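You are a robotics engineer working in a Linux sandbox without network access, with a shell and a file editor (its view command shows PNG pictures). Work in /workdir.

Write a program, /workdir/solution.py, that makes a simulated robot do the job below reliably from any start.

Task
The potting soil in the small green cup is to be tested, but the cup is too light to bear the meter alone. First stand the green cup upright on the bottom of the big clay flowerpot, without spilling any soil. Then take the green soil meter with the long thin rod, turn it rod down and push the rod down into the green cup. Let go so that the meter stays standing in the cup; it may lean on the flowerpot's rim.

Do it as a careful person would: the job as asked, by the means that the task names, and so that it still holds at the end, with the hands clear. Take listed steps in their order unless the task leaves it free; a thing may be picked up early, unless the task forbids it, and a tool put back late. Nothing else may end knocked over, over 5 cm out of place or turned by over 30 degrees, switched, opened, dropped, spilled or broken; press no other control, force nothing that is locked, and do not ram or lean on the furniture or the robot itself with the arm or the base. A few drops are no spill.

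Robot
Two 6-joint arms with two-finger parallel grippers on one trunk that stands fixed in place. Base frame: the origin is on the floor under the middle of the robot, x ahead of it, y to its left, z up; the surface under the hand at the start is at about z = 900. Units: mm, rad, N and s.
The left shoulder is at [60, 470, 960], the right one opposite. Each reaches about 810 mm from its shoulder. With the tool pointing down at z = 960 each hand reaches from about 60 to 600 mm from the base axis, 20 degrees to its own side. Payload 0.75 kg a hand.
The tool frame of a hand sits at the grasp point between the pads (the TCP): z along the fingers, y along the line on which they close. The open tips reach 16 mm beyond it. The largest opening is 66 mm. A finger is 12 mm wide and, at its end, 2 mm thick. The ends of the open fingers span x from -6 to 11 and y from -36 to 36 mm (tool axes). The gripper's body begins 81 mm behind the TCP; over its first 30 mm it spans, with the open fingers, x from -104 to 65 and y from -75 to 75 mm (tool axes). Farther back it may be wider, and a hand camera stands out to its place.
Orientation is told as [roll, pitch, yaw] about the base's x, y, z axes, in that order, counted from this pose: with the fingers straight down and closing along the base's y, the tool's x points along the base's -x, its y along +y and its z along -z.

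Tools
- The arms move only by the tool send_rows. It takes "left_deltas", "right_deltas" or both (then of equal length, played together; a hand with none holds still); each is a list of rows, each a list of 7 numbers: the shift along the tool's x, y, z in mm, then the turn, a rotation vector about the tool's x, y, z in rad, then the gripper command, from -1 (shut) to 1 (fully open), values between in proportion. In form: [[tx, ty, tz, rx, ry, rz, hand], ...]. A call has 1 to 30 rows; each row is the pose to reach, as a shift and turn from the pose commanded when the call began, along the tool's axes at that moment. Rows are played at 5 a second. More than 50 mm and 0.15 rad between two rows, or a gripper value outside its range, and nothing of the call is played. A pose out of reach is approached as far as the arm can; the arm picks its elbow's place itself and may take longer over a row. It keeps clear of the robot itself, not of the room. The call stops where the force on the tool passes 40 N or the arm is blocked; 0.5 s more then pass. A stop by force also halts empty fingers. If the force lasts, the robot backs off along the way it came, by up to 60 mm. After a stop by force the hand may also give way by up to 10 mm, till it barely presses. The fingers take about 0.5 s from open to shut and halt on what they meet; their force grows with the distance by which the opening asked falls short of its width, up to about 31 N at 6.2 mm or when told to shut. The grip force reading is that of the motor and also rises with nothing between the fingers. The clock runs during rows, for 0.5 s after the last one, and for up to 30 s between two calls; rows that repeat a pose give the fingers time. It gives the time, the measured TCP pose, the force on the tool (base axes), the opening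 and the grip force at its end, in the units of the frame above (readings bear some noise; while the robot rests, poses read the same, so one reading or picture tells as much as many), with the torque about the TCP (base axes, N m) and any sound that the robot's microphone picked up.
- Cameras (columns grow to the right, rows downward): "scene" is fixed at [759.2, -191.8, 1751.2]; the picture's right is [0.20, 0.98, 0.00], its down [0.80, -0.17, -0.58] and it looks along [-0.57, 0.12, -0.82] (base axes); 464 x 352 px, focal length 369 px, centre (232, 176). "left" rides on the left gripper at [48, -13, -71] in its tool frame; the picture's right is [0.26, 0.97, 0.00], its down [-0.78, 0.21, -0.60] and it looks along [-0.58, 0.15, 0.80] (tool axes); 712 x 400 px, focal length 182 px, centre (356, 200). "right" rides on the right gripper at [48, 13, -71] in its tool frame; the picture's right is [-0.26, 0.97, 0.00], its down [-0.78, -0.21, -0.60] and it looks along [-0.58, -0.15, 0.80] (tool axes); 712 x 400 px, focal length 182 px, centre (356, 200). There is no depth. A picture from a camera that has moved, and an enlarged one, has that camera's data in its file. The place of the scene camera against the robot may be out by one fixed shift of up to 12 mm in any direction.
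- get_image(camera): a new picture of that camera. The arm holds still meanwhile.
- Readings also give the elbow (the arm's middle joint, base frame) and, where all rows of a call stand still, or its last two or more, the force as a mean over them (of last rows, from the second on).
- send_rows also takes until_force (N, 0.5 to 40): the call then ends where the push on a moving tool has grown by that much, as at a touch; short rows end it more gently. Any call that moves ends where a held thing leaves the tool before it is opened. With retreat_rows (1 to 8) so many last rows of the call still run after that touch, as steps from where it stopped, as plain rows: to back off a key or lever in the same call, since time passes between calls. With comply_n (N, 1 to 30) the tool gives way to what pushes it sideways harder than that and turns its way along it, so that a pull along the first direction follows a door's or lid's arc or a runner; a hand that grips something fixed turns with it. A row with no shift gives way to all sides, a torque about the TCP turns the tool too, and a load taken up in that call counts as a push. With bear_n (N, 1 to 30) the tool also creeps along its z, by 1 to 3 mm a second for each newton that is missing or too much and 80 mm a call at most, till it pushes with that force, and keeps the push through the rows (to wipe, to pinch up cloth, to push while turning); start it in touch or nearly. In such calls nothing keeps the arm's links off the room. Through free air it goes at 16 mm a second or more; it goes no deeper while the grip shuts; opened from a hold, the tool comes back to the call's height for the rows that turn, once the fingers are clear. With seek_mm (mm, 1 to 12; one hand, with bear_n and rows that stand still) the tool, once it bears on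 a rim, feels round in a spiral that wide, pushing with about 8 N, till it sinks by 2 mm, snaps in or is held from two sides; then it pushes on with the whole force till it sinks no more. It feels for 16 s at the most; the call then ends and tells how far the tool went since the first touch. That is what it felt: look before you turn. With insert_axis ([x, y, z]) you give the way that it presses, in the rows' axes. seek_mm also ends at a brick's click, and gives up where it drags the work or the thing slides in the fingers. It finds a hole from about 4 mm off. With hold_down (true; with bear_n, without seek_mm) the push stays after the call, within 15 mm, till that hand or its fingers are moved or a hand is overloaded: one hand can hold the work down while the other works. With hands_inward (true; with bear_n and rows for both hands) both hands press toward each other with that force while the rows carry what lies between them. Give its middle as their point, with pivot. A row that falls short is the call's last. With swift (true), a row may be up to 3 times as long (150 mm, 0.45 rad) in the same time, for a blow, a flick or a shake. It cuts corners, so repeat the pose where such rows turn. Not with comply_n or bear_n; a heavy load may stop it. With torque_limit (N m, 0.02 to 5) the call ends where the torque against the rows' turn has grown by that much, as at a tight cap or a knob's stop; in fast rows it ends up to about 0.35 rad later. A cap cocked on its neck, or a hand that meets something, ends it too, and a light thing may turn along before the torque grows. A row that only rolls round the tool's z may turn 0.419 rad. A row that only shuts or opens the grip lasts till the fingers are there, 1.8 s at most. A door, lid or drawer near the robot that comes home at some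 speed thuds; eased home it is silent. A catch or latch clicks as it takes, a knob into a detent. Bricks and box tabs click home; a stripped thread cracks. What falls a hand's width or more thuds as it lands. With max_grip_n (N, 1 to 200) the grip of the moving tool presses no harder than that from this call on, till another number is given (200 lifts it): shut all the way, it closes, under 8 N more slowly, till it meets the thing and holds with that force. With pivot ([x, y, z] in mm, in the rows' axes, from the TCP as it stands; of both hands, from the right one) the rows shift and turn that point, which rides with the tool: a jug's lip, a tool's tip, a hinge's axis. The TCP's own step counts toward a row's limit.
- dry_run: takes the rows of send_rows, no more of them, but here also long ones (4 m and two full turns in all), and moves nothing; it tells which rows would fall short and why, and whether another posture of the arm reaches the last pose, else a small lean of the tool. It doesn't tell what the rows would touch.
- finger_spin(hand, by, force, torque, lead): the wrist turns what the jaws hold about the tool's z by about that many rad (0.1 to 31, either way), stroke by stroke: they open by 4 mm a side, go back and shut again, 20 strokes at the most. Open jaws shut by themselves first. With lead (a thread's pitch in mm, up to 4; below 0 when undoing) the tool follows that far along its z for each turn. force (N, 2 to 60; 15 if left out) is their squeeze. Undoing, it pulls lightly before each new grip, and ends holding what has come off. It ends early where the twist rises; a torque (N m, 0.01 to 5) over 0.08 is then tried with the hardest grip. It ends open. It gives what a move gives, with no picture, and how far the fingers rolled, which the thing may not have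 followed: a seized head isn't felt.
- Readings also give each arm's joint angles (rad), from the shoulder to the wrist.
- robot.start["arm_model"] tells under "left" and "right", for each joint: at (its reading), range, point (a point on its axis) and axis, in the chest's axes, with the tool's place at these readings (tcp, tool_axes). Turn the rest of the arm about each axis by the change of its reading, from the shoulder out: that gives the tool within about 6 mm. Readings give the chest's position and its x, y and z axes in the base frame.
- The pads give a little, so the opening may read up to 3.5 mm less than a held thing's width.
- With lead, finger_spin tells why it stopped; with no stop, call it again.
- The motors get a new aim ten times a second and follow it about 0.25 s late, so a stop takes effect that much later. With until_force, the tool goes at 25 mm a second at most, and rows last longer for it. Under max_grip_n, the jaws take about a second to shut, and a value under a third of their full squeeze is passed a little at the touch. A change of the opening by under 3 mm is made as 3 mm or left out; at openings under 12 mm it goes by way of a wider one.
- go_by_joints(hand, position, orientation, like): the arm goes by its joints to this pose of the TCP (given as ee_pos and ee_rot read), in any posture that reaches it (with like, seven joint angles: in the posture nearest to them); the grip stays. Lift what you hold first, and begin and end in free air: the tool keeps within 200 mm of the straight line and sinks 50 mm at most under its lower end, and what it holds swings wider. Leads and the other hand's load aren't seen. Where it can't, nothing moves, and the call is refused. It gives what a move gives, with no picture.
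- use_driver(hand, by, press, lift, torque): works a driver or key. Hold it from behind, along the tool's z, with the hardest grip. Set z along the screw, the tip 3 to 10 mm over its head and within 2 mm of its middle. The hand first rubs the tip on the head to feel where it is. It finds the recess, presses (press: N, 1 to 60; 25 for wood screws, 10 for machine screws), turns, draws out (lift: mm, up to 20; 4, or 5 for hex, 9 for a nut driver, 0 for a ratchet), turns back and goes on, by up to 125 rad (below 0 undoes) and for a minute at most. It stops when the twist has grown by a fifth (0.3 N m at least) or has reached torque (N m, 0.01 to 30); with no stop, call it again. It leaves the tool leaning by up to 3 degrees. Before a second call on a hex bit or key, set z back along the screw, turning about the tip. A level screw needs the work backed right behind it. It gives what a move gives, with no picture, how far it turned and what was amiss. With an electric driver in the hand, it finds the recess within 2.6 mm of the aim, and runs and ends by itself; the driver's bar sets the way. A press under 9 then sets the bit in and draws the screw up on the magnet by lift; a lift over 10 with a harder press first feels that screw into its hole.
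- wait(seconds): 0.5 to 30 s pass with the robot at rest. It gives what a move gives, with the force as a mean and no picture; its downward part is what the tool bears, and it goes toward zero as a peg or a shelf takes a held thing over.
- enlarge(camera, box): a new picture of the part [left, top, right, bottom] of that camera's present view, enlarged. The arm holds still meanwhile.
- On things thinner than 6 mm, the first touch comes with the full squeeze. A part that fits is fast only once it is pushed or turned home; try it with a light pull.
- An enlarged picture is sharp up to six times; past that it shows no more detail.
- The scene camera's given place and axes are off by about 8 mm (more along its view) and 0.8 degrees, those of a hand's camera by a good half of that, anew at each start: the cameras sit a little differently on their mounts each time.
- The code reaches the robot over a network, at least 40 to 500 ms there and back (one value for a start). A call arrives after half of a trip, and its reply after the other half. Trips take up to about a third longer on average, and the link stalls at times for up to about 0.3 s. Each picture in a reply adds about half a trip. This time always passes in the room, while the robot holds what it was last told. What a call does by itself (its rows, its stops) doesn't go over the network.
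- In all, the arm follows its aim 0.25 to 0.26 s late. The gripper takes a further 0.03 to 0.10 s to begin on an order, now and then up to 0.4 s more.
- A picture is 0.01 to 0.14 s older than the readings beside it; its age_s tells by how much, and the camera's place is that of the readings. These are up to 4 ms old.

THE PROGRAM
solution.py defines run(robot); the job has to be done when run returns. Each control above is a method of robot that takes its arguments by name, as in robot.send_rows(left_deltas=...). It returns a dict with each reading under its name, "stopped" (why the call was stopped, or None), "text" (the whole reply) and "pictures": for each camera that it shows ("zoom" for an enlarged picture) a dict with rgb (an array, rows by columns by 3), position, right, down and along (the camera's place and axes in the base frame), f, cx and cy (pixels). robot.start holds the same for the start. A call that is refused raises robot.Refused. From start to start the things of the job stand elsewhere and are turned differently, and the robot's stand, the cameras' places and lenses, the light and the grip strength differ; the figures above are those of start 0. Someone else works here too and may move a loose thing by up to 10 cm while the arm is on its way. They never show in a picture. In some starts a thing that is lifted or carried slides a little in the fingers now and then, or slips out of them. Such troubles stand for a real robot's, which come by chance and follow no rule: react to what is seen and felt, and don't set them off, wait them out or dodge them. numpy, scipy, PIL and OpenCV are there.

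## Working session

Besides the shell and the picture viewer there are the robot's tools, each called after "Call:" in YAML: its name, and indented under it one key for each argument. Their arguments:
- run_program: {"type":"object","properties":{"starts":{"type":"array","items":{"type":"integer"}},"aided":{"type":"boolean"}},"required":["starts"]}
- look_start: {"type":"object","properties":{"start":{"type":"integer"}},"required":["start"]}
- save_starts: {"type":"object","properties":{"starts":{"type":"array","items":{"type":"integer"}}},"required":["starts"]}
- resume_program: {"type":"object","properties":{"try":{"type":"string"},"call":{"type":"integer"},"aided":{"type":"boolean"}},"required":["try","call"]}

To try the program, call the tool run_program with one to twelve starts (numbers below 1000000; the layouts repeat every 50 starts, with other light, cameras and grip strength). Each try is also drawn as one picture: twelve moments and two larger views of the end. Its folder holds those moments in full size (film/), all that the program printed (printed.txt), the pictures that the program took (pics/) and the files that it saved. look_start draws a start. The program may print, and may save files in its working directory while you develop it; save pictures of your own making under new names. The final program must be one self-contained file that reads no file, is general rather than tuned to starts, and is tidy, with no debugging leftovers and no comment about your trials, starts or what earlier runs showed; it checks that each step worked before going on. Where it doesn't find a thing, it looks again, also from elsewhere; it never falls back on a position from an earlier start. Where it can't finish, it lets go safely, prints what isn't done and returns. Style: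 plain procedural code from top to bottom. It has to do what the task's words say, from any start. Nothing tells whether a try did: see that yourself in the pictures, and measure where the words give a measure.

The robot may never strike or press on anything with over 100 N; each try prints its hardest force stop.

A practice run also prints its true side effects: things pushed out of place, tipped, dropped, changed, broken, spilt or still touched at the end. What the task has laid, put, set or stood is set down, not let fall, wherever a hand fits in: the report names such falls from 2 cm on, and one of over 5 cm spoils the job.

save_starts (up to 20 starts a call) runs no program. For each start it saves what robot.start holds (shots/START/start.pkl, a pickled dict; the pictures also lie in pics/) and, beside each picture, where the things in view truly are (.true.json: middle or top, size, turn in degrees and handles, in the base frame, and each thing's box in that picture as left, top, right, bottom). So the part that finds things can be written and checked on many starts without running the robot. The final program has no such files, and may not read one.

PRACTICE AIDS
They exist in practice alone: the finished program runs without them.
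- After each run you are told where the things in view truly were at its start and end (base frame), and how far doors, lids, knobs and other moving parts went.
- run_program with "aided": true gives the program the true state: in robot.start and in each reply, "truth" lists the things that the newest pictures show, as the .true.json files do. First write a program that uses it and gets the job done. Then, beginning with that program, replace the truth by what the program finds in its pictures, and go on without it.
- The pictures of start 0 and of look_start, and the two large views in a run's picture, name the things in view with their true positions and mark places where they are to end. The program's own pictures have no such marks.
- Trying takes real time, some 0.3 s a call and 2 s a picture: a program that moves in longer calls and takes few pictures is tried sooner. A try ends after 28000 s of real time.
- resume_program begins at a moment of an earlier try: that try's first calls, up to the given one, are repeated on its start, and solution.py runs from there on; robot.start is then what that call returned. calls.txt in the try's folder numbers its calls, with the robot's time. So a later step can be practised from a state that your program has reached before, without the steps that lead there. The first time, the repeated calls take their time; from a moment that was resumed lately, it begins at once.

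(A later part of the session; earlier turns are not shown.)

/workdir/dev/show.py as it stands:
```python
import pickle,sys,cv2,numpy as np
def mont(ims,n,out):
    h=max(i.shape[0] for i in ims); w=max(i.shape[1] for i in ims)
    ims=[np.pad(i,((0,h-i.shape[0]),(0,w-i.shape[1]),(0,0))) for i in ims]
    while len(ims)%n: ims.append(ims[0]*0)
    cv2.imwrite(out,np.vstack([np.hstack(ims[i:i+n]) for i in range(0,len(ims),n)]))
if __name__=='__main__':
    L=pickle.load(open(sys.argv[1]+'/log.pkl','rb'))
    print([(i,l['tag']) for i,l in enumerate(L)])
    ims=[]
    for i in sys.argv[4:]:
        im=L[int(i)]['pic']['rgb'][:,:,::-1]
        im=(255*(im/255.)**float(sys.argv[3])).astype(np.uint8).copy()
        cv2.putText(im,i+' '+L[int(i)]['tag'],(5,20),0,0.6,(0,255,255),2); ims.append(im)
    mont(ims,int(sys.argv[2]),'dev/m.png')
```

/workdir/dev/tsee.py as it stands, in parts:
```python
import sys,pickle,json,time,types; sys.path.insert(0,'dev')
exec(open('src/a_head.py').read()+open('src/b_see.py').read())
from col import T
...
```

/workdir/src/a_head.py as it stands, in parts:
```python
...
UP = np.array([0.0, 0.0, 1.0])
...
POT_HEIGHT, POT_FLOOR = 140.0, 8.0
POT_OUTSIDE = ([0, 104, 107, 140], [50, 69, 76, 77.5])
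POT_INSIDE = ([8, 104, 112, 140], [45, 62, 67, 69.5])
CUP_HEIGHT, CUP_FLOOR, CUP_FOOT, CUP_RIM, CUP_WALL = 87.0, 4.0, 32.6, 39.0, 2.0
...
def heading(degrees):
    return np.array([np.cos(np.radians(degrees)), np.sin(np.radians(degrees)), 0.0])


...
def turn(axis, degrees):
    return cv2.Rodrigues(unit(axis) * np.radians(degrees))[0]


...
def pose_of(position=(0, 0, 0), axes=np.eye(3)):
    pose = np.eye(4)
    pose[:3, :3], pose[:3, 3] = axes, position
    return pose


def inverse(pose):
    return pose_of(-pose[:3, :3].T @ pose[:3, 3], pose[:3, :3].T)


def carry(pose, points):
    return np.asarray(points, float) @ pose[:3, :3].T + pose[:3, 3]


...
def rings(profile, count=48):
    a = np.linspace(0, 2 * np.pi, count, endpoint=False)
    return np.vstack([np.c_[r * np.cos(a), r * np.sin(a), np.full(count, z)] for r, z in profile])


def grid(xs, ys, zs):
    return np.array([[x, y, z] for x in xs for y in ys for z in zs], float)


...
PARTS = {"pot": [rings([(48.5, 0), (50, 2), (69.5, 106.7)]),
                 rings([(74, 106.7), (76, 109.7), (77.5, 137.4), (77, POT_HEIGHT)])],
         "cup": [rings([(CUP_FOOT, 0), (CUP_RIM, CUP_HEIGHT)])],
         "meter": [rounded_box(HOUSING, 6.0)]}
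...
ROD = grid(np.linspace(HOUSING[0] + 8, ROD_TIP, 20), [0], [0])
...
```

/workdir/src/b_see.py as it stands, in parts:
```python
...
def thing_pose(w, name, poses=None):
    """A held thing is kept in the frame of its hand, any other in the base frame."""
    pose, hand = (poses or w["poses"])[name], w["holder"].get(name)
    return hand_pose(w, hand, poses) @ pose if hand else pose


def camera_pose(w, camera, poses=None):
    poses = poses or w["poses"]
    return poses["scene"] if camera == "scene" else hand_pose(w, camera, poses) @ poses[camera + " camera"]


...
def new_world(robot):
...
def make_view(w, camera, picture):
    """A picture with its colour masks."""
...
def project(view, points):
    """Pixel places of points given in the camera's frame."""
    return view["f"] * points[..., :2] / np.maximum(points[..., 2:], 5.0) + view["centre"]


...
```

Call:
run_program:
  starts: [9]
  aided: true

```text
start 9: the program ran to its end; ended at 53 s after 45 calls; force stops 0; side effects: none; picture: runs/006_start9/film.png
truly, at the start (base frame, mm): soil cup middle [423.0, 276.0, 943.0], turned 33.0 degrees; soil moisture meter middle [360.0, -113.0, 911.0], turned 75.0 degrees; soil cup top [423.0, 276.0, 904.0], turned 33.0 degrees; clay plant pot middle [382.0, 111.0, 970.0], turned -1.0 degrees; orange half middle [570.0, 250.0, 918.0], turned -90.0 degrees; orange half middle [570.0, 165.0, 918.0], turned -90.0 degrees; lemon half middle [660.0, 250.0, 914.0], turned -90.0 degrees; orange half middle [570.0, 80.0, 918.0], turned -90.0 degrees; lever citrus press middle [690.0, 430.0, 1077.0], turned -90.0 degrees; vacuum release key middle [605.0, 650.0, 1017.0], slid to -0.0 (shut 0.0, open 3.0); juice glass middle [770.0, 250.0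, 948.0], turned -90.0 degrees; vacuum jar lid middle [616.0, 691.0, 1011.0], turned to 0.0 degrees (shut 0.0, open 100.0); nut cracker ram middle [700.0, -130.0, 1035.0], slid to 0.1 (shut 0.0, open 47.0); lever nut cracker middle [650.0, -130.0, 985.0], turned -90.0 degrees; nut cracker lever middle [694.0, -160.0, 1152.0], turned to 0.1 degrees (shut 0.0, open 90.0); vacuum storage jar middle [626.0, 690.0, 951.0], turned -90.0 degrees
truly, at the end (base frame, mm): soil cup middle [391.0, 103.0, 951.0], turned 17.0 degrees; clay pot top [384.0, 109.0, 908.0], turned 0.0 degrees; soil moisture meter middle [360.0, -113.0, 911.0], turned 75.0 degrees; soil cup top [391.0, 103.0, 912.0], turned 17.0 degrees; clay plant pot middle [384.0, 109.0, 970.0], turned 0.0 degrees; orange half middle [570.0, 165.0, 918.0], turned -90.0 degrees; orange half middle [570.0, 80.0, 918.0], turned -90.0 degrees; orange half middle [570.0, 250.0, 918.0], turned -90.0 degrees; lemon half middle [660.0, 250.0, 914.0], turned -90.0 degrees; nut cracker ram middle [700.0, -130.0, 1035.0], slid to 0.1 (shut 0.0, open 47.0); lever nut cracker middle [650.0, -130.0, 985.0], turned -90.0 degrees; nut cracker lever middle [694.0, -160.0, 1152.0], turned to 0.1 degrees (shut 0.0, open 90.0); walnut middle [770.0, 90.0, 915.0], turned -90.0 degrees; juice glass middle [770.0, 250.0, 948.0], turned -90.0 degrees; walnut middle [770.0, 38.0, 915.0], turned -50.0 degrees
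truly, parts that move: vacuum release key slides from 0 (shut) to 3 (open) mm: -0 at the start, -0 to -0 on the way, -0 at the end; vacuum jar lid turns from 0 (shut) to 100 (open) degrees: 0 at the start, 0 to 0 on the way, 0 at the end; nut cracker ram slides from 0 (shut) to 47 (open) mm: 0.1 at the start, 0.1 to 0.1 on the way, 0.1 at the end; nut cracker lever turns from 0 (shut) to 90 (open) degrees: 0.1 at the start, 0.1 to 0.1 on the way, 0.1 at the end; citrus press ram slides from 0 (shut) to 90 (open) mm: 0 at the start, 0 to 0 on the way, 0 at the end; citrus press lever turns from 0 (shut) to 95 (open) degrees: 0 at the start, 0 to 0 on the way, 0 at the end
70.   -3.2  90.  102.4]
z30 [ 363.   130.8 1021.7] [ 362.4  131.  1024.5] F [11.7, -14.6, 4.6] w 2.1 33.2 q [-49.6  62.7  64.3   2.6  84.3 -98.9] [49.6 16.1  0.  75.6 -2.5 84.3 98.8]
z20 [ 362.4  130.3 1011.7] [ 362.2  131.  1014.6] F [8.9, -10.7, 3.0] w 2.1 32.6 q [-49.4  62.7  66.3   2.   82.2 -99.3] [49.4 16.1  0.  77.4 -2.  82.3 99.2]
z14 [ 362.4  130.3 1005.7] [ 363.3  131.1 1012.6] F [4.9, -6.5, 6.2] w 2.1 32.7 q [ -49.3   62.7   66.7    2.1   81.6 -101.4] [ 49.3  16.    0.   77.9  -2.   81.6 101.3]
   [31] left track NO cup
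   [31] left track ok pot [382.9 107.8 970.1] tilt 0.1 true [382.0, 111.0, 970.0] t0 err [-0.1  2.1 -0.8] [-0.6  1.5  0.3]
z11 [ 362.8  130.7 1002.7] [ 362.3  131.5 1006.3] F [1.5, -1.5, 4.6] w 2.1 32.7 q [ -49.3   62.1   66.7    2.1   81.5 -101.2] [ 49.3  16.6   0.   78.   -2.   81.5 101.1]
   [33] left track NO cup
   [33] left track ok pot [383.  107.7 970.1] tilt 0.1 true [382.0, 111.0, 970.0] t0 err [-1.   2.4 -0.9] [-0.7  1.1  0.2]
z8 [362.7 130.6 999.7] [ 361.1  131.4 1001. ] F [-12.1, 12.8, -1.9] w 1.8 32.8 q [-49.2  61.3  66.5   1.8  81.9 -99.9] [49.2 17.4  0.  77.8 -1.8 81.8 99.9]
   [35] left track NO cup
   [35] left track ok pot [383.  107.6 970.1] tilt 0.1 true [382.0, 111.0, 970.0] t0 err [-1.7  2.6 -1.3] [-0.6  0.9  0.2]
z5 [362.7 130.4 996.7] [ 361.4  130.8 1000.4] F [-15.8, 15.3, 2.2] w 2.2 32.9 q [-49.1  61.1  66.3   1.5  81.9 -99.8] [49.1 17.6  0.  77.5 -1.5 81.9 99.7]
   [37] left track NO cup
   [37] left track ok pot [383.  107.5 970.1] tilt 0.1 true [382.0, 111.0, 970.0] t0 err [-2.2  2.6 -0.9] [-0.6  0.8  0.2]
z2 [362.4 130.  993.7] [ 361.4  130.3 1000.7] F [-17.6, 17.7, 9.1] w 1.9 32.6 q [-48.9  61.   66.    1.1  82.  -99.7] [48.9 17.8  0.  77.2 -1.  82.  99.6]
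   [39] left track NO cup
   [39] left track ok pot [383.1 107.5 970.1] tilt 0.1 true [382.0, 111.0, 970.0] t0 err [-1.9  3.2 -1.2] [-0.7  0.7  0.2]
z-1 [362.2 129.9 990.7] [363.1 128.6 999.9] F [-1.9, 0.0, 29.8] w 1.9 32.9 q [ -48.9   60.9   66.     1.    81.3 -100.6] [ 48.9  17.9   0.   77.2  -0.9  81.3 100.6]
   [41] left track NO cup
   [41] left track ok pot [383.1 107.4 970.1] tilt 0.1 true [384.0, 109.0, 970.0] t0 err [-3.6  4.7 -1. ] [-0.7  0.9  0.2]
open [365.3 130.2 979.4] F [-2.2, 2.1, 1.5] w 10.2 0.1 q [ -48.7   58.8   66.8    1.4   80.  -101.1] [ 48.7  20.    0.   78.   -1.4  80.  101.1]
   [45] left track ok pot [383.2 107.4 970.1] tilt 0.1 true [384.0, 109.0, 970.0] t0 err [-2.   2.8  1.3] [-0.2  1.4  0.2]
   [45] left track NO cup
```

```bash
cd /workdir; head -28 runs/006_start9/printed.txt | cut -c1-230 | sed 's/ q \[.*//'; cat > dev/ov.py <<'E'
import sys,pickle,os; sys.path.insert(0,'dev')
exec(open('src/a_head.py').read()+open('src/b_see.py').read())
from show import mont
def view_of(l):
    pic=dict(l['pic'],rgb=cv2.imdecode(l['jpg'],1)); return make_view(l['before'],l['camera'],pic)
def overlay(l,key='after'):
    v=view_of(l); w=l.get(key,l['before']); im=(255*(v['rgb'][:,:,::-1]/255.)**.7).astype('u1').copy()
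    for n,col in(('pot',(255,255,0)),('cup',(0,255,255)),('meter',(255,0,255))):
        if n not in w['seen']: continue
        T=inverse(camera_pose(w,l['camera']))@thing_pose(w,n)
        for p in PARTS[n]+([ROD] if n=='meter' else []):
            q=carry(T,p)
            if q[:,2].min()<5: continue
            cv2.polylines(im,[np.round(cv2.convexHull(np.clip(project(v,q)-.5,-5000,5000).astype('f4'))*16).astype('i4')],True,col,1,cv2.LINE_AA,4)
    cv2.putText(im,f"{l['n']} {l['camera']}",(5,18),0,.6,(0,0,255),2)
    return im
def load(run):
    import glob
    return pickle.load(open(glob.glob(f'runs/{run}*')[0]+'/log.pkl','rb'))
if __name__=='__main__':
    L=load(sys.argv[1]); print([(l['n'],l['camera'][0]) for l in L])
    ims=[overlay(l) for n in sys.argv[3:] for l in L if str(l['n'])==n or str(l['n'])+l['camera'][0]==n]
    if ims: mont(ims,int(sys.argv[2]),'dev/m.png')
E
python3 dev/ov.py 006 3
```

```text
True
True
   [0] scene track NO pot
   [0] scene locate ok pot [398.3 104.3 970. ] tilt 0.0 true [382.0, 111.0, 970.0] t0
   [0] scene track NO cup
   [0] scene locate ok cup [441.2 268.1 942.4] tilt 0.0 true [423.0, 276.0, 943.0] t0
   [0] scene track NO meter
   [0] scene locate ok meter [ 378.6 -117.   911. ] tilt 90.0 true [360.0, -113.0, 911.0] t0
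   [0] left track ok pot [393.2 109.1 970. ] tilt 0.0 true [382.0, 111.0, 970.0] t0 err [ 2.1 -0.6  4.7] [-1.4  2.3  2.3]
   [0] left track ok cup [426.1 273.9 942.5] tilt 0.1 true [423.0, 276.0, 943.0] t0 err [ 4.5 -2.2  2.8] [-1.3  2.5 -0.2]
   [0] left track NO meter
   [0] right track ok pot [382.2 107.6 970. ] tilt 0.1 true [382.0, 111.0, 970.0] t0 err [3.9 2.9 0.6] [ 0.5 -2.  -0.2]
   [0] right track NO cup
   [0] right track ok meter [ 363.4 -116.6  911. ] tilt 90.0 true [360.0, -113.0, 911.0] t0 err [3.2 3.2 0.1] [ 0.7 -2.1 -0.7]
   [3] left track NO pot
   [3] left locate NO pot
   [3] left track ok cup [424.  272.3 942.4] tilt 0.1 true [423.0, 276.0, 943.0] t0 err [2.  0.2 0.7] [-2.3  2.7  0.1]
   [3] left locate ok cup [424.  272.3 942.4] tilt 0.1 true [423.0, 276.0, 943.0] t0 err [2.  0.2 0.7] [-2.3  2.7  0.1]
   [6] left track ok cup [423.9 272.4 942.4] tilt 0.1 true [423.0, 276.0, 943.0] t0 err [1.3 0.7 0.2] [-2.1  2.6  0.2]
   [6] left locate ok cup [423.9 272.4 942.4] tilt 0.1 true [423.0, 276.0, 943.0] t0 err [1.3 0.7 0.2] [-2.1  2.6  0.2]
down [391.3 292.2 992.9] F [2.7, -0.7, 6.6] w 30.1 0.1
[392.4 293.  984.9]
   [9] left track ok cup [423.7 272.5 942.4] tilt 0.1 true [423.0, 276.0, 943.0] t0 err [0.9 0.6 0.1] [-1.8  2.3  0.2]
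   [9] left locate ok cup [423.7 272.5 942.4] tilt 0.1 true [423.0, 276.0, 943.0] t0 err [0.9 0.6 0.1] [-1.8  2.3  0.2]
shut [391.4 292.3 984.3] F [0.1, 0.1, 5.3] w 2.1 32.6
   [11] left track ok cup [422.6 269.1 941.1] tilt 2.4 true [421.0, 273.0, 943.0] t1 inhand [  5.1 -34.1  88.3] ax [  0.4  -1.6 -57.3] err [0.9 0.6 0.1] [-1.8  2.3  0.2]
   [13] left track ok cup [420.9 270.7 955.9] tilt 1.8 true [418.0, 275.0, 959.0] t1 inhand [  5.2 -35.7  89.5] ax [  0.3  -0.6 -57.3] err [0.9 0.6 0.1] [-1.8  2.3  0.2]
   [14] scene track ok cup [418.2 271.8 958.8] tilt 0.8 true [418.0, 275.0, 959.0] t2 inhand [  4.7 -34.1  88.8] ax [  0.7  -1.7 -57.3]
[(0, 's'), (0, 'r'), (0, 'l'), (3, 'l'), (6, 'l'), (9, 'l'), (11, 'l'), (13, 'l'), (14, 's'), (16, 'l'), (23, 'l'), (24, 's'), (27, 'l'), (31, 'l'), (33, 'l'), (35, 'l'), (37, 'l'), (39, 'l'), (41, 'l'), (42, 's'), (45, 'l')]
```

```bash
cd /workdir; sed -n 29,42p runs/006_start9/printed.txt | cut -c1-230 | sed 's/ q \[.*//';python3 dev/ov.py 006 3 3 11 14 23 24 27 41 42 45 >/dev/null
```

```text
lift [ 388.3  294.2 1003.8] F [-3.9, 2.8, -8.9] w 2.1 33.1
   [16] left track ok cup [ 420.   270.9 1108.2] tilt 2.6 true [420.0, 274.0, 1108.0] t1 inhand [  4.5 -33.3  89.1] ax [  0.7  -2.5 -57.2] err [-0.7  1.   2.6] [-1.7  2.6 -0. ]
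   [16] left track NO pot
   [23] left track ok cup [ 383.3  102.2 1095.8] tilt 1.0 true [387.0, 108.0, 1094.0] t2 inhand [  6.  -30.9  92.9] ax [  0.1  -3.4 -57.2] err [-0.7  1.   2.5] [-1.7  2.6 -0. ]
   [23] left track ok pot [382.7 107.5 970. ] tilt 0.1 true [382.0, 111.0, 970.0] t0 err [2.  0.3 0.5] [-0.2  2.5 -0.2]
over [ 363.4  129.9 1142.5] F [14.7, -18.3, 10.4] w 2.1 32.7
   [24] scene track ok pot [382.9 107.6 970.1] tilt 0.1 true [382.0, 111.0, 970.0] t0
   [24] scene track ok cup [ 386.6  103.2 1092.9] tilt 0.6 true [387.0, 108.0, 1095.0] t2 inhand [  6.3 -31.7  93.1] ax [  0.   -2.7 -57.2]
   [27] left track NO cup
   [27] left track ok pot [382.9 107.6 970.1] tilt 0.1 true [382.0, 111.0, 970.0] t0 err [1.1 1.3 0.4] [-0.4  2.1  0.2]
in [ 360.3  130.  1051. ] F [14.5, -16.5, 5.6] w 2.1 32.9
z30 [ 363.   130.8 1021.7] [ 362.4  131.  1024.5] F [11.7, -14.6, 4.6] w 2.1 33.2
z20 [ 362.4  130.3 1011.7] [ 362.2  131.  1014.6] F [8.9, -10.7, 3.0] w 2.1 32.6
z14 [ 362.4  130.3 1005.7] [ 363.3  131.1 1012.6] F [4.9, -6.5, 6.2] w 2.1 32.7
```

View /workdir/dev/m.png

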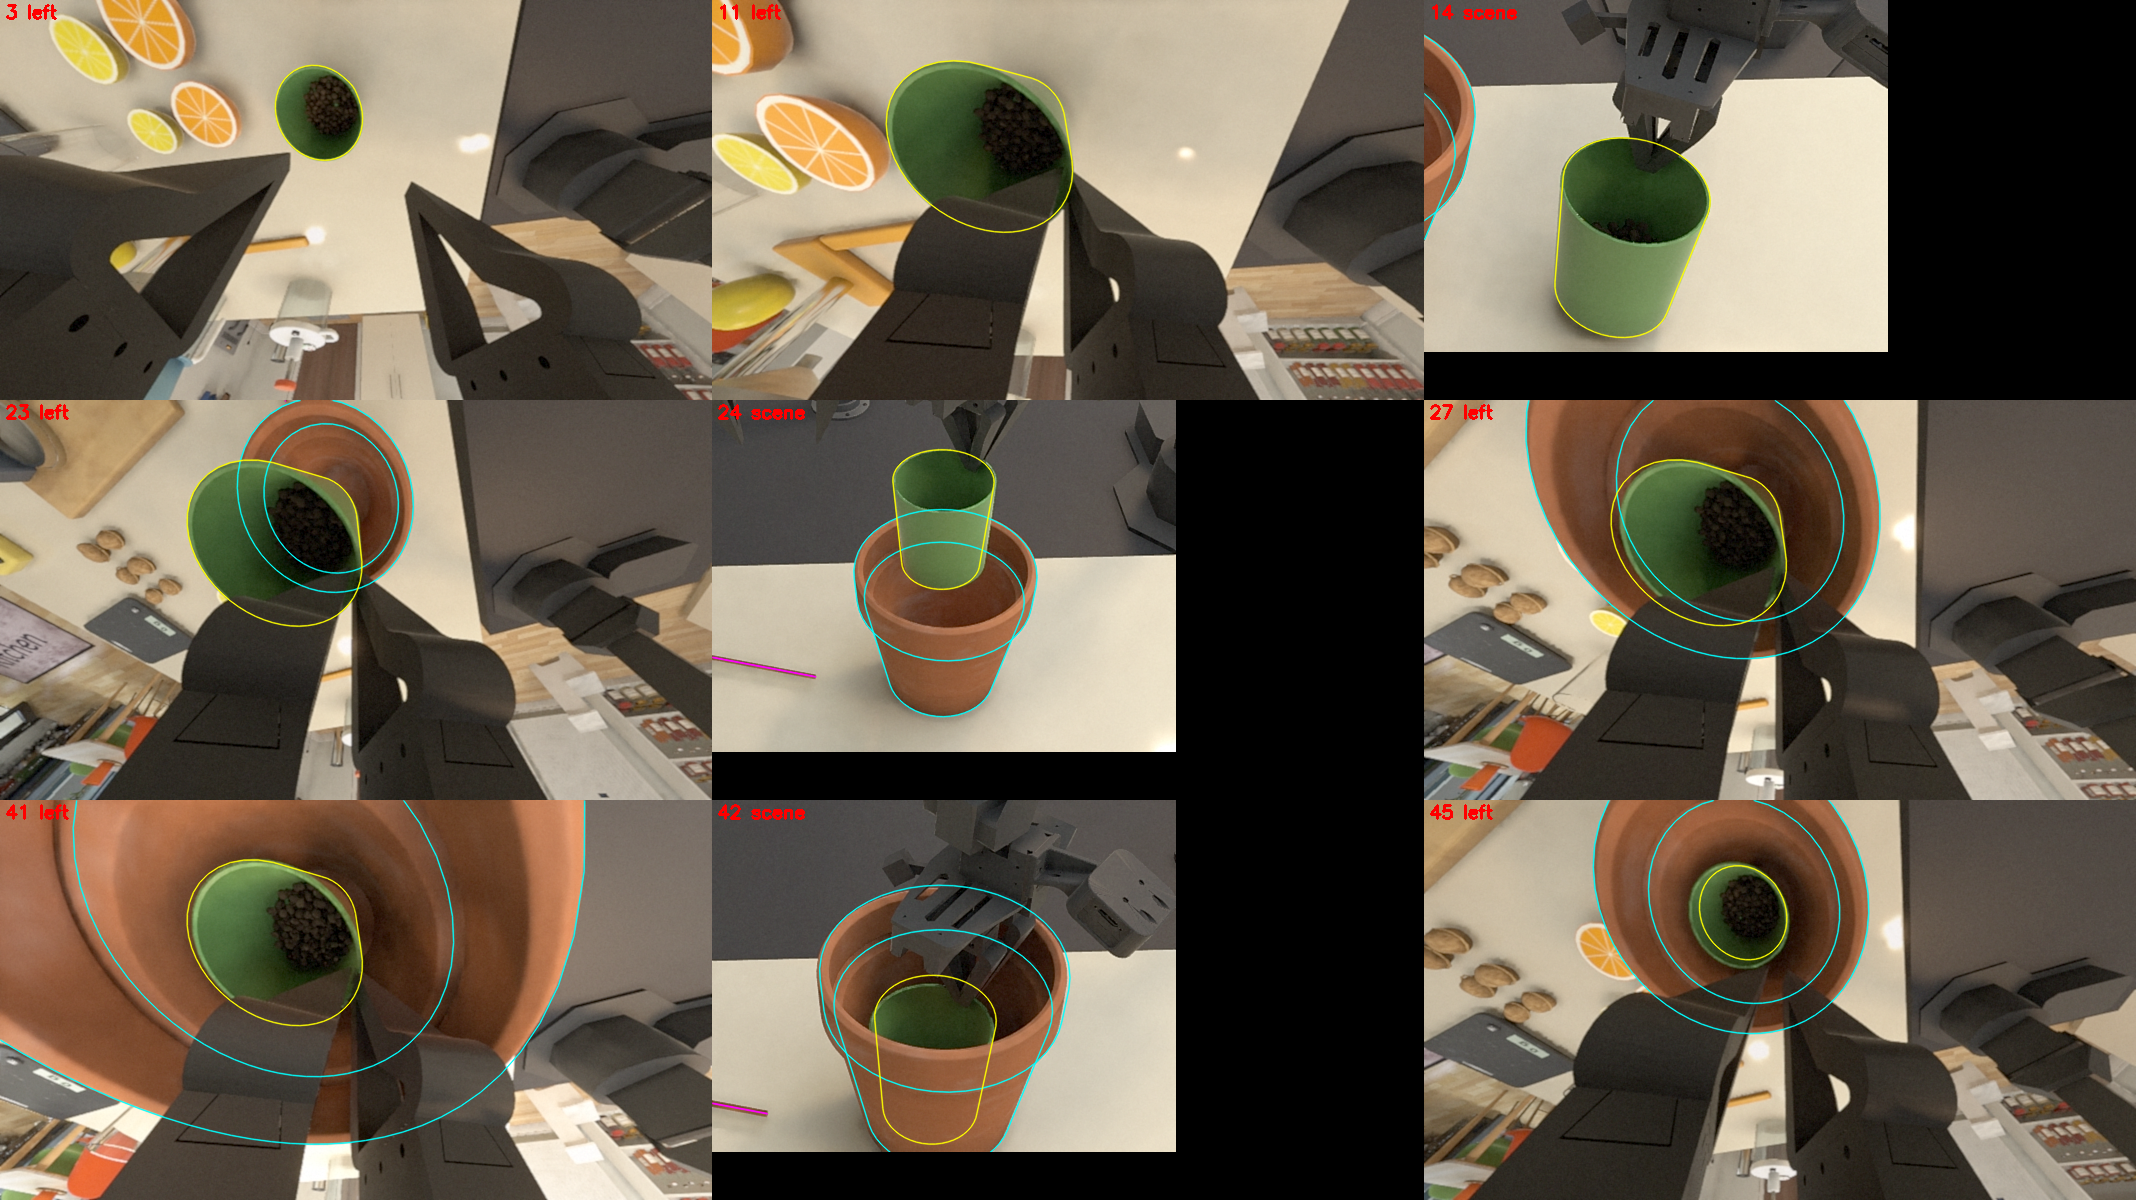

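```bash
cd /workdir; cat > src/d_plan0.py <<'E'


# ---------------------------------------------------------------- clearance

def along_edges(corners, step=7.0):
    """Points along the closed polygons of stacked cross-sections and along the edges that join them."""
    corners = np.array(corners, float)
    starts = np.vstack([*corners, *corners[:-1]])
    ends = np.vstack([*np.roll(corners, 1, 1), *corners[1:]])
    return np.vstack([np.linspace(a, b, 2 + int(np.linalg.norm(b - a) / step))[:-1] for a, b in zip(starts, ends)])


def slab(sections):
    """The edges of a body given by cross-sections (x from, x to, y from, y to, z)."""
    return along_edges([[(x0, y0, z), (x1, y0, z), (x1, y1, z), (x0, y1, z)] for x0, x1, y0, y1, z in sections])


FINGER = slab([(-2, 9, 0, 2, 16), (-18, 19, 4, 21, -30), (-28, 29, 7, 26, -52), (-20, 21, 7, 27, -62),
               (-20, 21, 7, 27, -75)])
HAND_BODY = np.vstack([slab([(-22, 22, -77, 77, -75), (-30, 30, -77, 77, -104)]),
                       slab([(42, 65, -24, 24, -71), (20, 65, -24, 24, -95)]),
                       slab([(-108, -62, -25, 25, -98), (-118, -35, -25, 25, -145)]),
                       slab([(-42, 25, -32, 32, -88), (-35, 35, -35, 35, -235)])])
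SURFACE = {"cup": rings([(r, z) for r, z in np.linspace((CUP_FOOT, 0), (CUP_RIM, CUP_HEIGHT), 9)], 20),
           "meter": np.vstack([slab([(-40, 40, -22, 22, -11), (-40, 40, -22, 22, 11)]), ROD])}


def hand_points(opening):
    finger = FINGER + [0, opening / 2, 0]
    return np.vstack([finger, finger * [1, -1, 1], HAND_BODY])


def room_to_wall(points, foot, height, inside, outside):
    """Distance of points from the wall of an upright round vessel; below 0 within the wall."""
    radius, z = np.hypot(points[..., 0] - foot[0], points[..., 1] - foot[1]), points[..., 2] - foot[2]
    sideways = np.maximum(np.interp(z, *inside) - radius, radius - np.interp(z, *outside))
    return np.where(z > height, np.hypot(np.maximum(sideways, 0), z - height), sideways)


def room_to_pot(w, points):
    return room_to_wall(points, w["poses"]["pot"][:3, 3], POT_HEIGHT, POT_INSIDE, POT_OUTSIDE).min(-1)


def cup_grasp(azimuth, side, pitch, depth=6.0, lean=3.0):
    """The hand's pose in the cup's frame when it pinches the wall at this azimuth."""
    outward = heading(azimuth)
    axes = np.c_[np.cross(UP, side * outward), side * outward, -UP]
    axes = turn(np.cross(UP, outward), lean) @ axes @ turn((0, 1, 0), pitch)
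    return pose_of(outward * (CUP_RIM - 1.5) + UP * (CUP_HEIGHT - depth) - 4 * axes[:, 0], axes)
E
cat > dev/study.py <<'E'
import sys,pickle,types
exec(''.join(open(f'src/{f}.py').read() for f in('a_head','b_see','c_move','d_plan0')))
np.set_printoptions(precision=1,suppress=True,linewidth=200)
w=new_world(types.SimpleNamespace(start=pickle.load(open('shots/0/start.pkl','rb')))); w['poses']['pot']=pose_of([0,0,900])
offs=grid(np.arange(-14,15,2),np.arange(-14,15,2),[0])
for depth in(0,6):
  for pitch in(0,10,20,30,-10,-20,-30):
    res={}
    for tau in(0,5):
     for az in range(0,360,10):
      G=cup_grasp(az,1,pitch,depth,2.5); R=turn((0,1,0),tau)  # arm lies toward +x
      C=pose_of([0,0,908+33*np.sin(np.radians(tau))],R); H=C@G
      hp=carry(H,hand_points(4)); hp=hp[hp[:,2]<1055]; pts=np.vstack([hp,carry(C,SURFACE['cup'][:20])])
      room=room_to_pot(w,pts+offs[:,None]); wr=H[:3,3]-199.7*H[:3,2]+offs
      D=np.sqrt(598**2-(wr[:,2]-960)**2-wr[:,1]**2)+wr[:,0]
      for m in(0,2,4):
        if (room>=m).any(): res[tau,m]=max(res.get((tau,m),(0,0)),(int(D[room>=m].max()),az))
      res['best']=max(res.get('best',0),round(float(room.max()),1))
    print(depth,pitch,res)
import json
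sys.path.insert(0,'dev'); from col import T
o=[]
for s in range(40):
    p=np.array(T(s)['clay plant pot']['centre'][:2]); o.append((int(np.linalg.norm(p-[60,470])),int(np.linalg.norm(p-[60,-470])),s))
print(sorted(o)[::-1])
E
python3 dev/study.py
```

```text
0 0 {(0, 0): (594, 350), (0, 2): (590, 350), (0, 4): (588, 350), 'best': 10.9, (5, 0): (601, 330), (5, 2): (577, 290), (5, 4): (564, 270)}
0 10 {(0, 0): (602, 60), 'best': 8.5, (5, 0): (598, 110), (5, 2): (579, 130), (5, 4): (564, 140)}
0 20 {'best': 4.7, (5, 0): (589, 140), (5, 2): (560, 160), (5, 4): (533, 180)}
0 30 {'best': 2.5, (5, 0): (571, 160), (5, 2): (507, 200)}
0 -10 {(0, 0): (604, 320), (0, 2): (598, 330), 'best': 10.5, (5, 0): (605, 270), (5, 2): (590, 250), (5, 4): (572, 230)}
0 -20 {(0, 0): (625, 310), 'best': 7.0, (5, 0): (612, 240), (5, 2): (585, 220), (5, 4): (557, 200)}
0 -30 {'best': 1.4, (5, 0): (556, 190)}
6 0 {(0, 0): (593, 350), (0, 2): (590, 10), 'best': 10.2, (5, 0): (590, 310), (5, 2): (571, 280), (5, 4): (557, 250)}
6 10 {(0, 0): (605, 50), 'best': 7.0, (5, 0): (592, 110), (5, 2): (570, 140), (5, 4): (550, 160)}
6 20 {'best': 4.5, (5, 0): (591, 140), (5, 2): (560, 160), (5, 4): (524, 190)}
6 30 {'best': 2.4, (5, 0): (554, 170), (5, 2): (497, 210)}
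6 -10 {(0, 0): (602, 320), (0, 2): (600, 320), 'best': 8.5, (5, 0): (603, 270), (5, 2): (584, 250), (5, 4): (564, 220)}
6 -20 {'best': 5.1, (5, 0): (602, 230), (5, 2): (550, 190), (5, 4): (511, 100)}
6 -30 {'best': 0}
[(640, 594, 15), (601, 572, 7), (588, 544, 38), (587, 579, 6), (581, 607, 39), (571, 558, 25), (568, 529, 11), (559, 542, 31), (543, 560, 17), (543, 560, 14), (543, 560, 4), (539, 566, 27), (538, 552, 30), (532, 629, 10), (532, 629, 5), (516, 574, 20), (510, 632, 16), (509, 578, 8), (504, 577, 24), (502, 604, 37), (502, 604, 34), (502, 604, 33), (502, 604, 18), (502, 604, 0), (497, 559, 12), (495, 793, 22), (495, 672, 35), (495, 672, 26), (486, 664, 32), (484, 615, 28), (482, 664, 9), (481, 686, 23), (475, 717, 29), (473, 621, 1), (462, 648, 3), (462, 648, 2), (447, 624, 36), (439, 655, 21), (419, 669, 13), (414, 688, 19)]
```

```bash
cd /workdir; ls; wc -l src/*.py dev/*.py; cat src/a_head.py
```

```text
dev
pics
runs
shots
solution.py
src
start0
  120 src/a_head.py
  289 src/b_see.py
  113 src/c_move.py
   49 src/d_plan0.py
   20 dev/cams.py
   24 dev/col.py
   50 dev/dbg.py
   43 dev/err.py
   40 dev/exp1.py
   56 dev/fing.py
   44 dev/fing2.py
   36 dev/lib0.py
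   11 dev/mont.py
   23 dev/ov.py
   20 dev/rect.py
   43 dev/shape.py
   32 dev/shape2.py
   15 dev/show.py
   25 dev/study.py
   14 dev/summ.py
   21 dev/tsee.py
   51 dev/vis0.py
 1139 total
"""Stand the cup of soil in the flowerpot, then stand the soil meter in the cup.

Lengths are in mm, poses are 4 x 4 matrices. Every picture is used to fit the outlines of the known shapes.
The fits feed one running estimate of where the things are and how far the hands and the cameras lie off
their readings. The moves are planned against that estimate and checked in new pictures.
"""
import cv2
import numpy as np
from scipy.spatial.transform import Rotation

HANDS = ("left", "right")
TABLE_Z = 900.0
WORK_AREA = ((190, 610), (-470, 520))
FULL_OPENING = 66.0
UP = np.array([0.0, 0.0, 1.0])
TOOL_DOWN = np.diag([-1.0, 1.0, -1.0])

# Pot and cup have their origin in the middle of their foot. The meter has it in the middle of its housing,
# with x toward the rod's tip and z out of the display.
POT_HEIGHT, POT_FLOOR = 140.0, 8.0
POT_OUTSIDE = ([0, 104, 107, 140], [50, 69, 76, 77.5])
POT_INSIDE = ([8, 104, 112, 140], [45, 62, 67, 69.5])
CUP_HEIGHT, CUP_FLOOR, CUP_FOOT, CUP_RIM, CUP_WALL = 87.0, 4.0, 32.6, 39.0, 2.0
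HOUSING = np.array([40.0, 22.0, 11.0])
ROD_TIP = 180.0


# ---------------------------------------------------------------- geometry

def unit(v):
    return np.asarray(v, float) / (np.linalg.norm(v) + 1e-12)


def heading(degrees):
    return np.array([np.cos(np.radians(degrees)), np.sin(np.radians(degrees)), 0.0])


def bearing(v):
    return np.degrees(np.arctan2(v[1], v[0]))


def turn(axis, degrees):
    return cv2.Rodrigues(unit(axis) * np.radians(degrees))[0]


def rotation_vector(matrix):
    return Rotation.from_matrix(matrix).as_rotvec()


def angle_between(a, b):
    return np.degrees(np.arccos(np.clip(unit(a) @ unit(b), -1, 1)))


def pose_of(position=(0, 0, 0), axes=np.eye(3)):
    pose = np.eye(4)
    pose[:3, :3], pose[:3, 3] = axes, position
    return pose


def inverse(pose):
    return pose_of(-pose[:3, :3].T @ pose[:3, 3], pose[:3, :3].T)


def carry(pose, points):
    return np.asarray(points, float) @ pose[:3, :3].T + pose[:3, 3]


def shifted(pose, by):
    return pose_of(pose[:3, 3] + by, pose[:3, :3])


def nudged(pose, change):
    """The pose shifted by change[:3] and turned about its own origin by the rotation vector change[3:]."""
    return pose_of(pose[:3, 3] + change[:3], cv2.Rodrigues(np.array(change[3:], float))[0] @ pose[:3, :3])


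def difference(start, end):
    return np.r_[end[:3, 3] - start[:3, 3], rotation_vector(end[:3, :3] @ start[:3, :3].T)]


def apart(a, b):
    """Distance and angle in degrees between two poses."""
    change = difference(a, b)
    return np.linalg.norm(change[:3]), np.degrees(np.linalg.norm(change[3:]))


# ---------------------------------------------------------------- shapes

def rings(profile, count=48):
    a = np.linspace(0, 2 * np.pi, count, endpoint=False)
    return np.vstack([np.c_[r * np.cos(a), r * np.sin(a), np.full(count, z)] for r, z in profile])


def grid(xs, ys, zs):
    return np.array([[x, y, z] for x in xs for y in ys for z in zs], float)


def rounded_box(half, radius):
    ball = rings([(radius * np.cos(a), radius * np.sin(a)) for a in np.radians(np.arange(-90, 91, 18))], 20)
    return np.vstack([ball[(ball * corner >= -1e-6).all(1)] + corner * (half - radius)
                      for corner in grid((-1, 1), (-1, 1), (-1, 1))])


def finger_ends(opening):
    finger = np.vstack([grid((-0.7, 9.1), (0, 1.5), [16]), grid((-16.4, 14), [4.1], [-30]),
                        grid((-15, 18.7), [20.6], [-30])]) + [0, opening / 2, 0]
    return [finger, finger * [1, -1, 1]]


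# A thing's outline is the union of the convex hulls of its parts; its filling is used to search for it.
PARTS = {"pot": [rings([(48.5, 0), (50, 2), (69.5, 106.7)]),
                 rings([(74, 106.7), (76, 109.7), (77.5, 137.4), (77, POT_HEIGHT)])],
         "cup": [rings([(CUP_FOOT, 0), (CUP_RIM, CUP_HEIGHT)])],
         "meter": [rounded_box(HOUSING, 6.0)]}
FILLING = {"pot": rings([(44, 6), (52, 45), (60, 85), (71, 132), (35, 132)], 12),
           "cup": rings([(28, 4), (31, 42), (34, 82), (15, 82)], 10),
           "meter": grid(np.linspace(-35, 35, 6), (-18, 18), (-3, 9))}
ROD = grid(np.linspace(HOUSING[0] + 8, ROD_TIP, 20), [0], [0])
COLOUR = {"pot": "clay", "cup": "green", "meter": "green"}
REST_HEIGHT = {"pot": 0.0, "cup": 0.0, "meter": HOUSING[2]}
```

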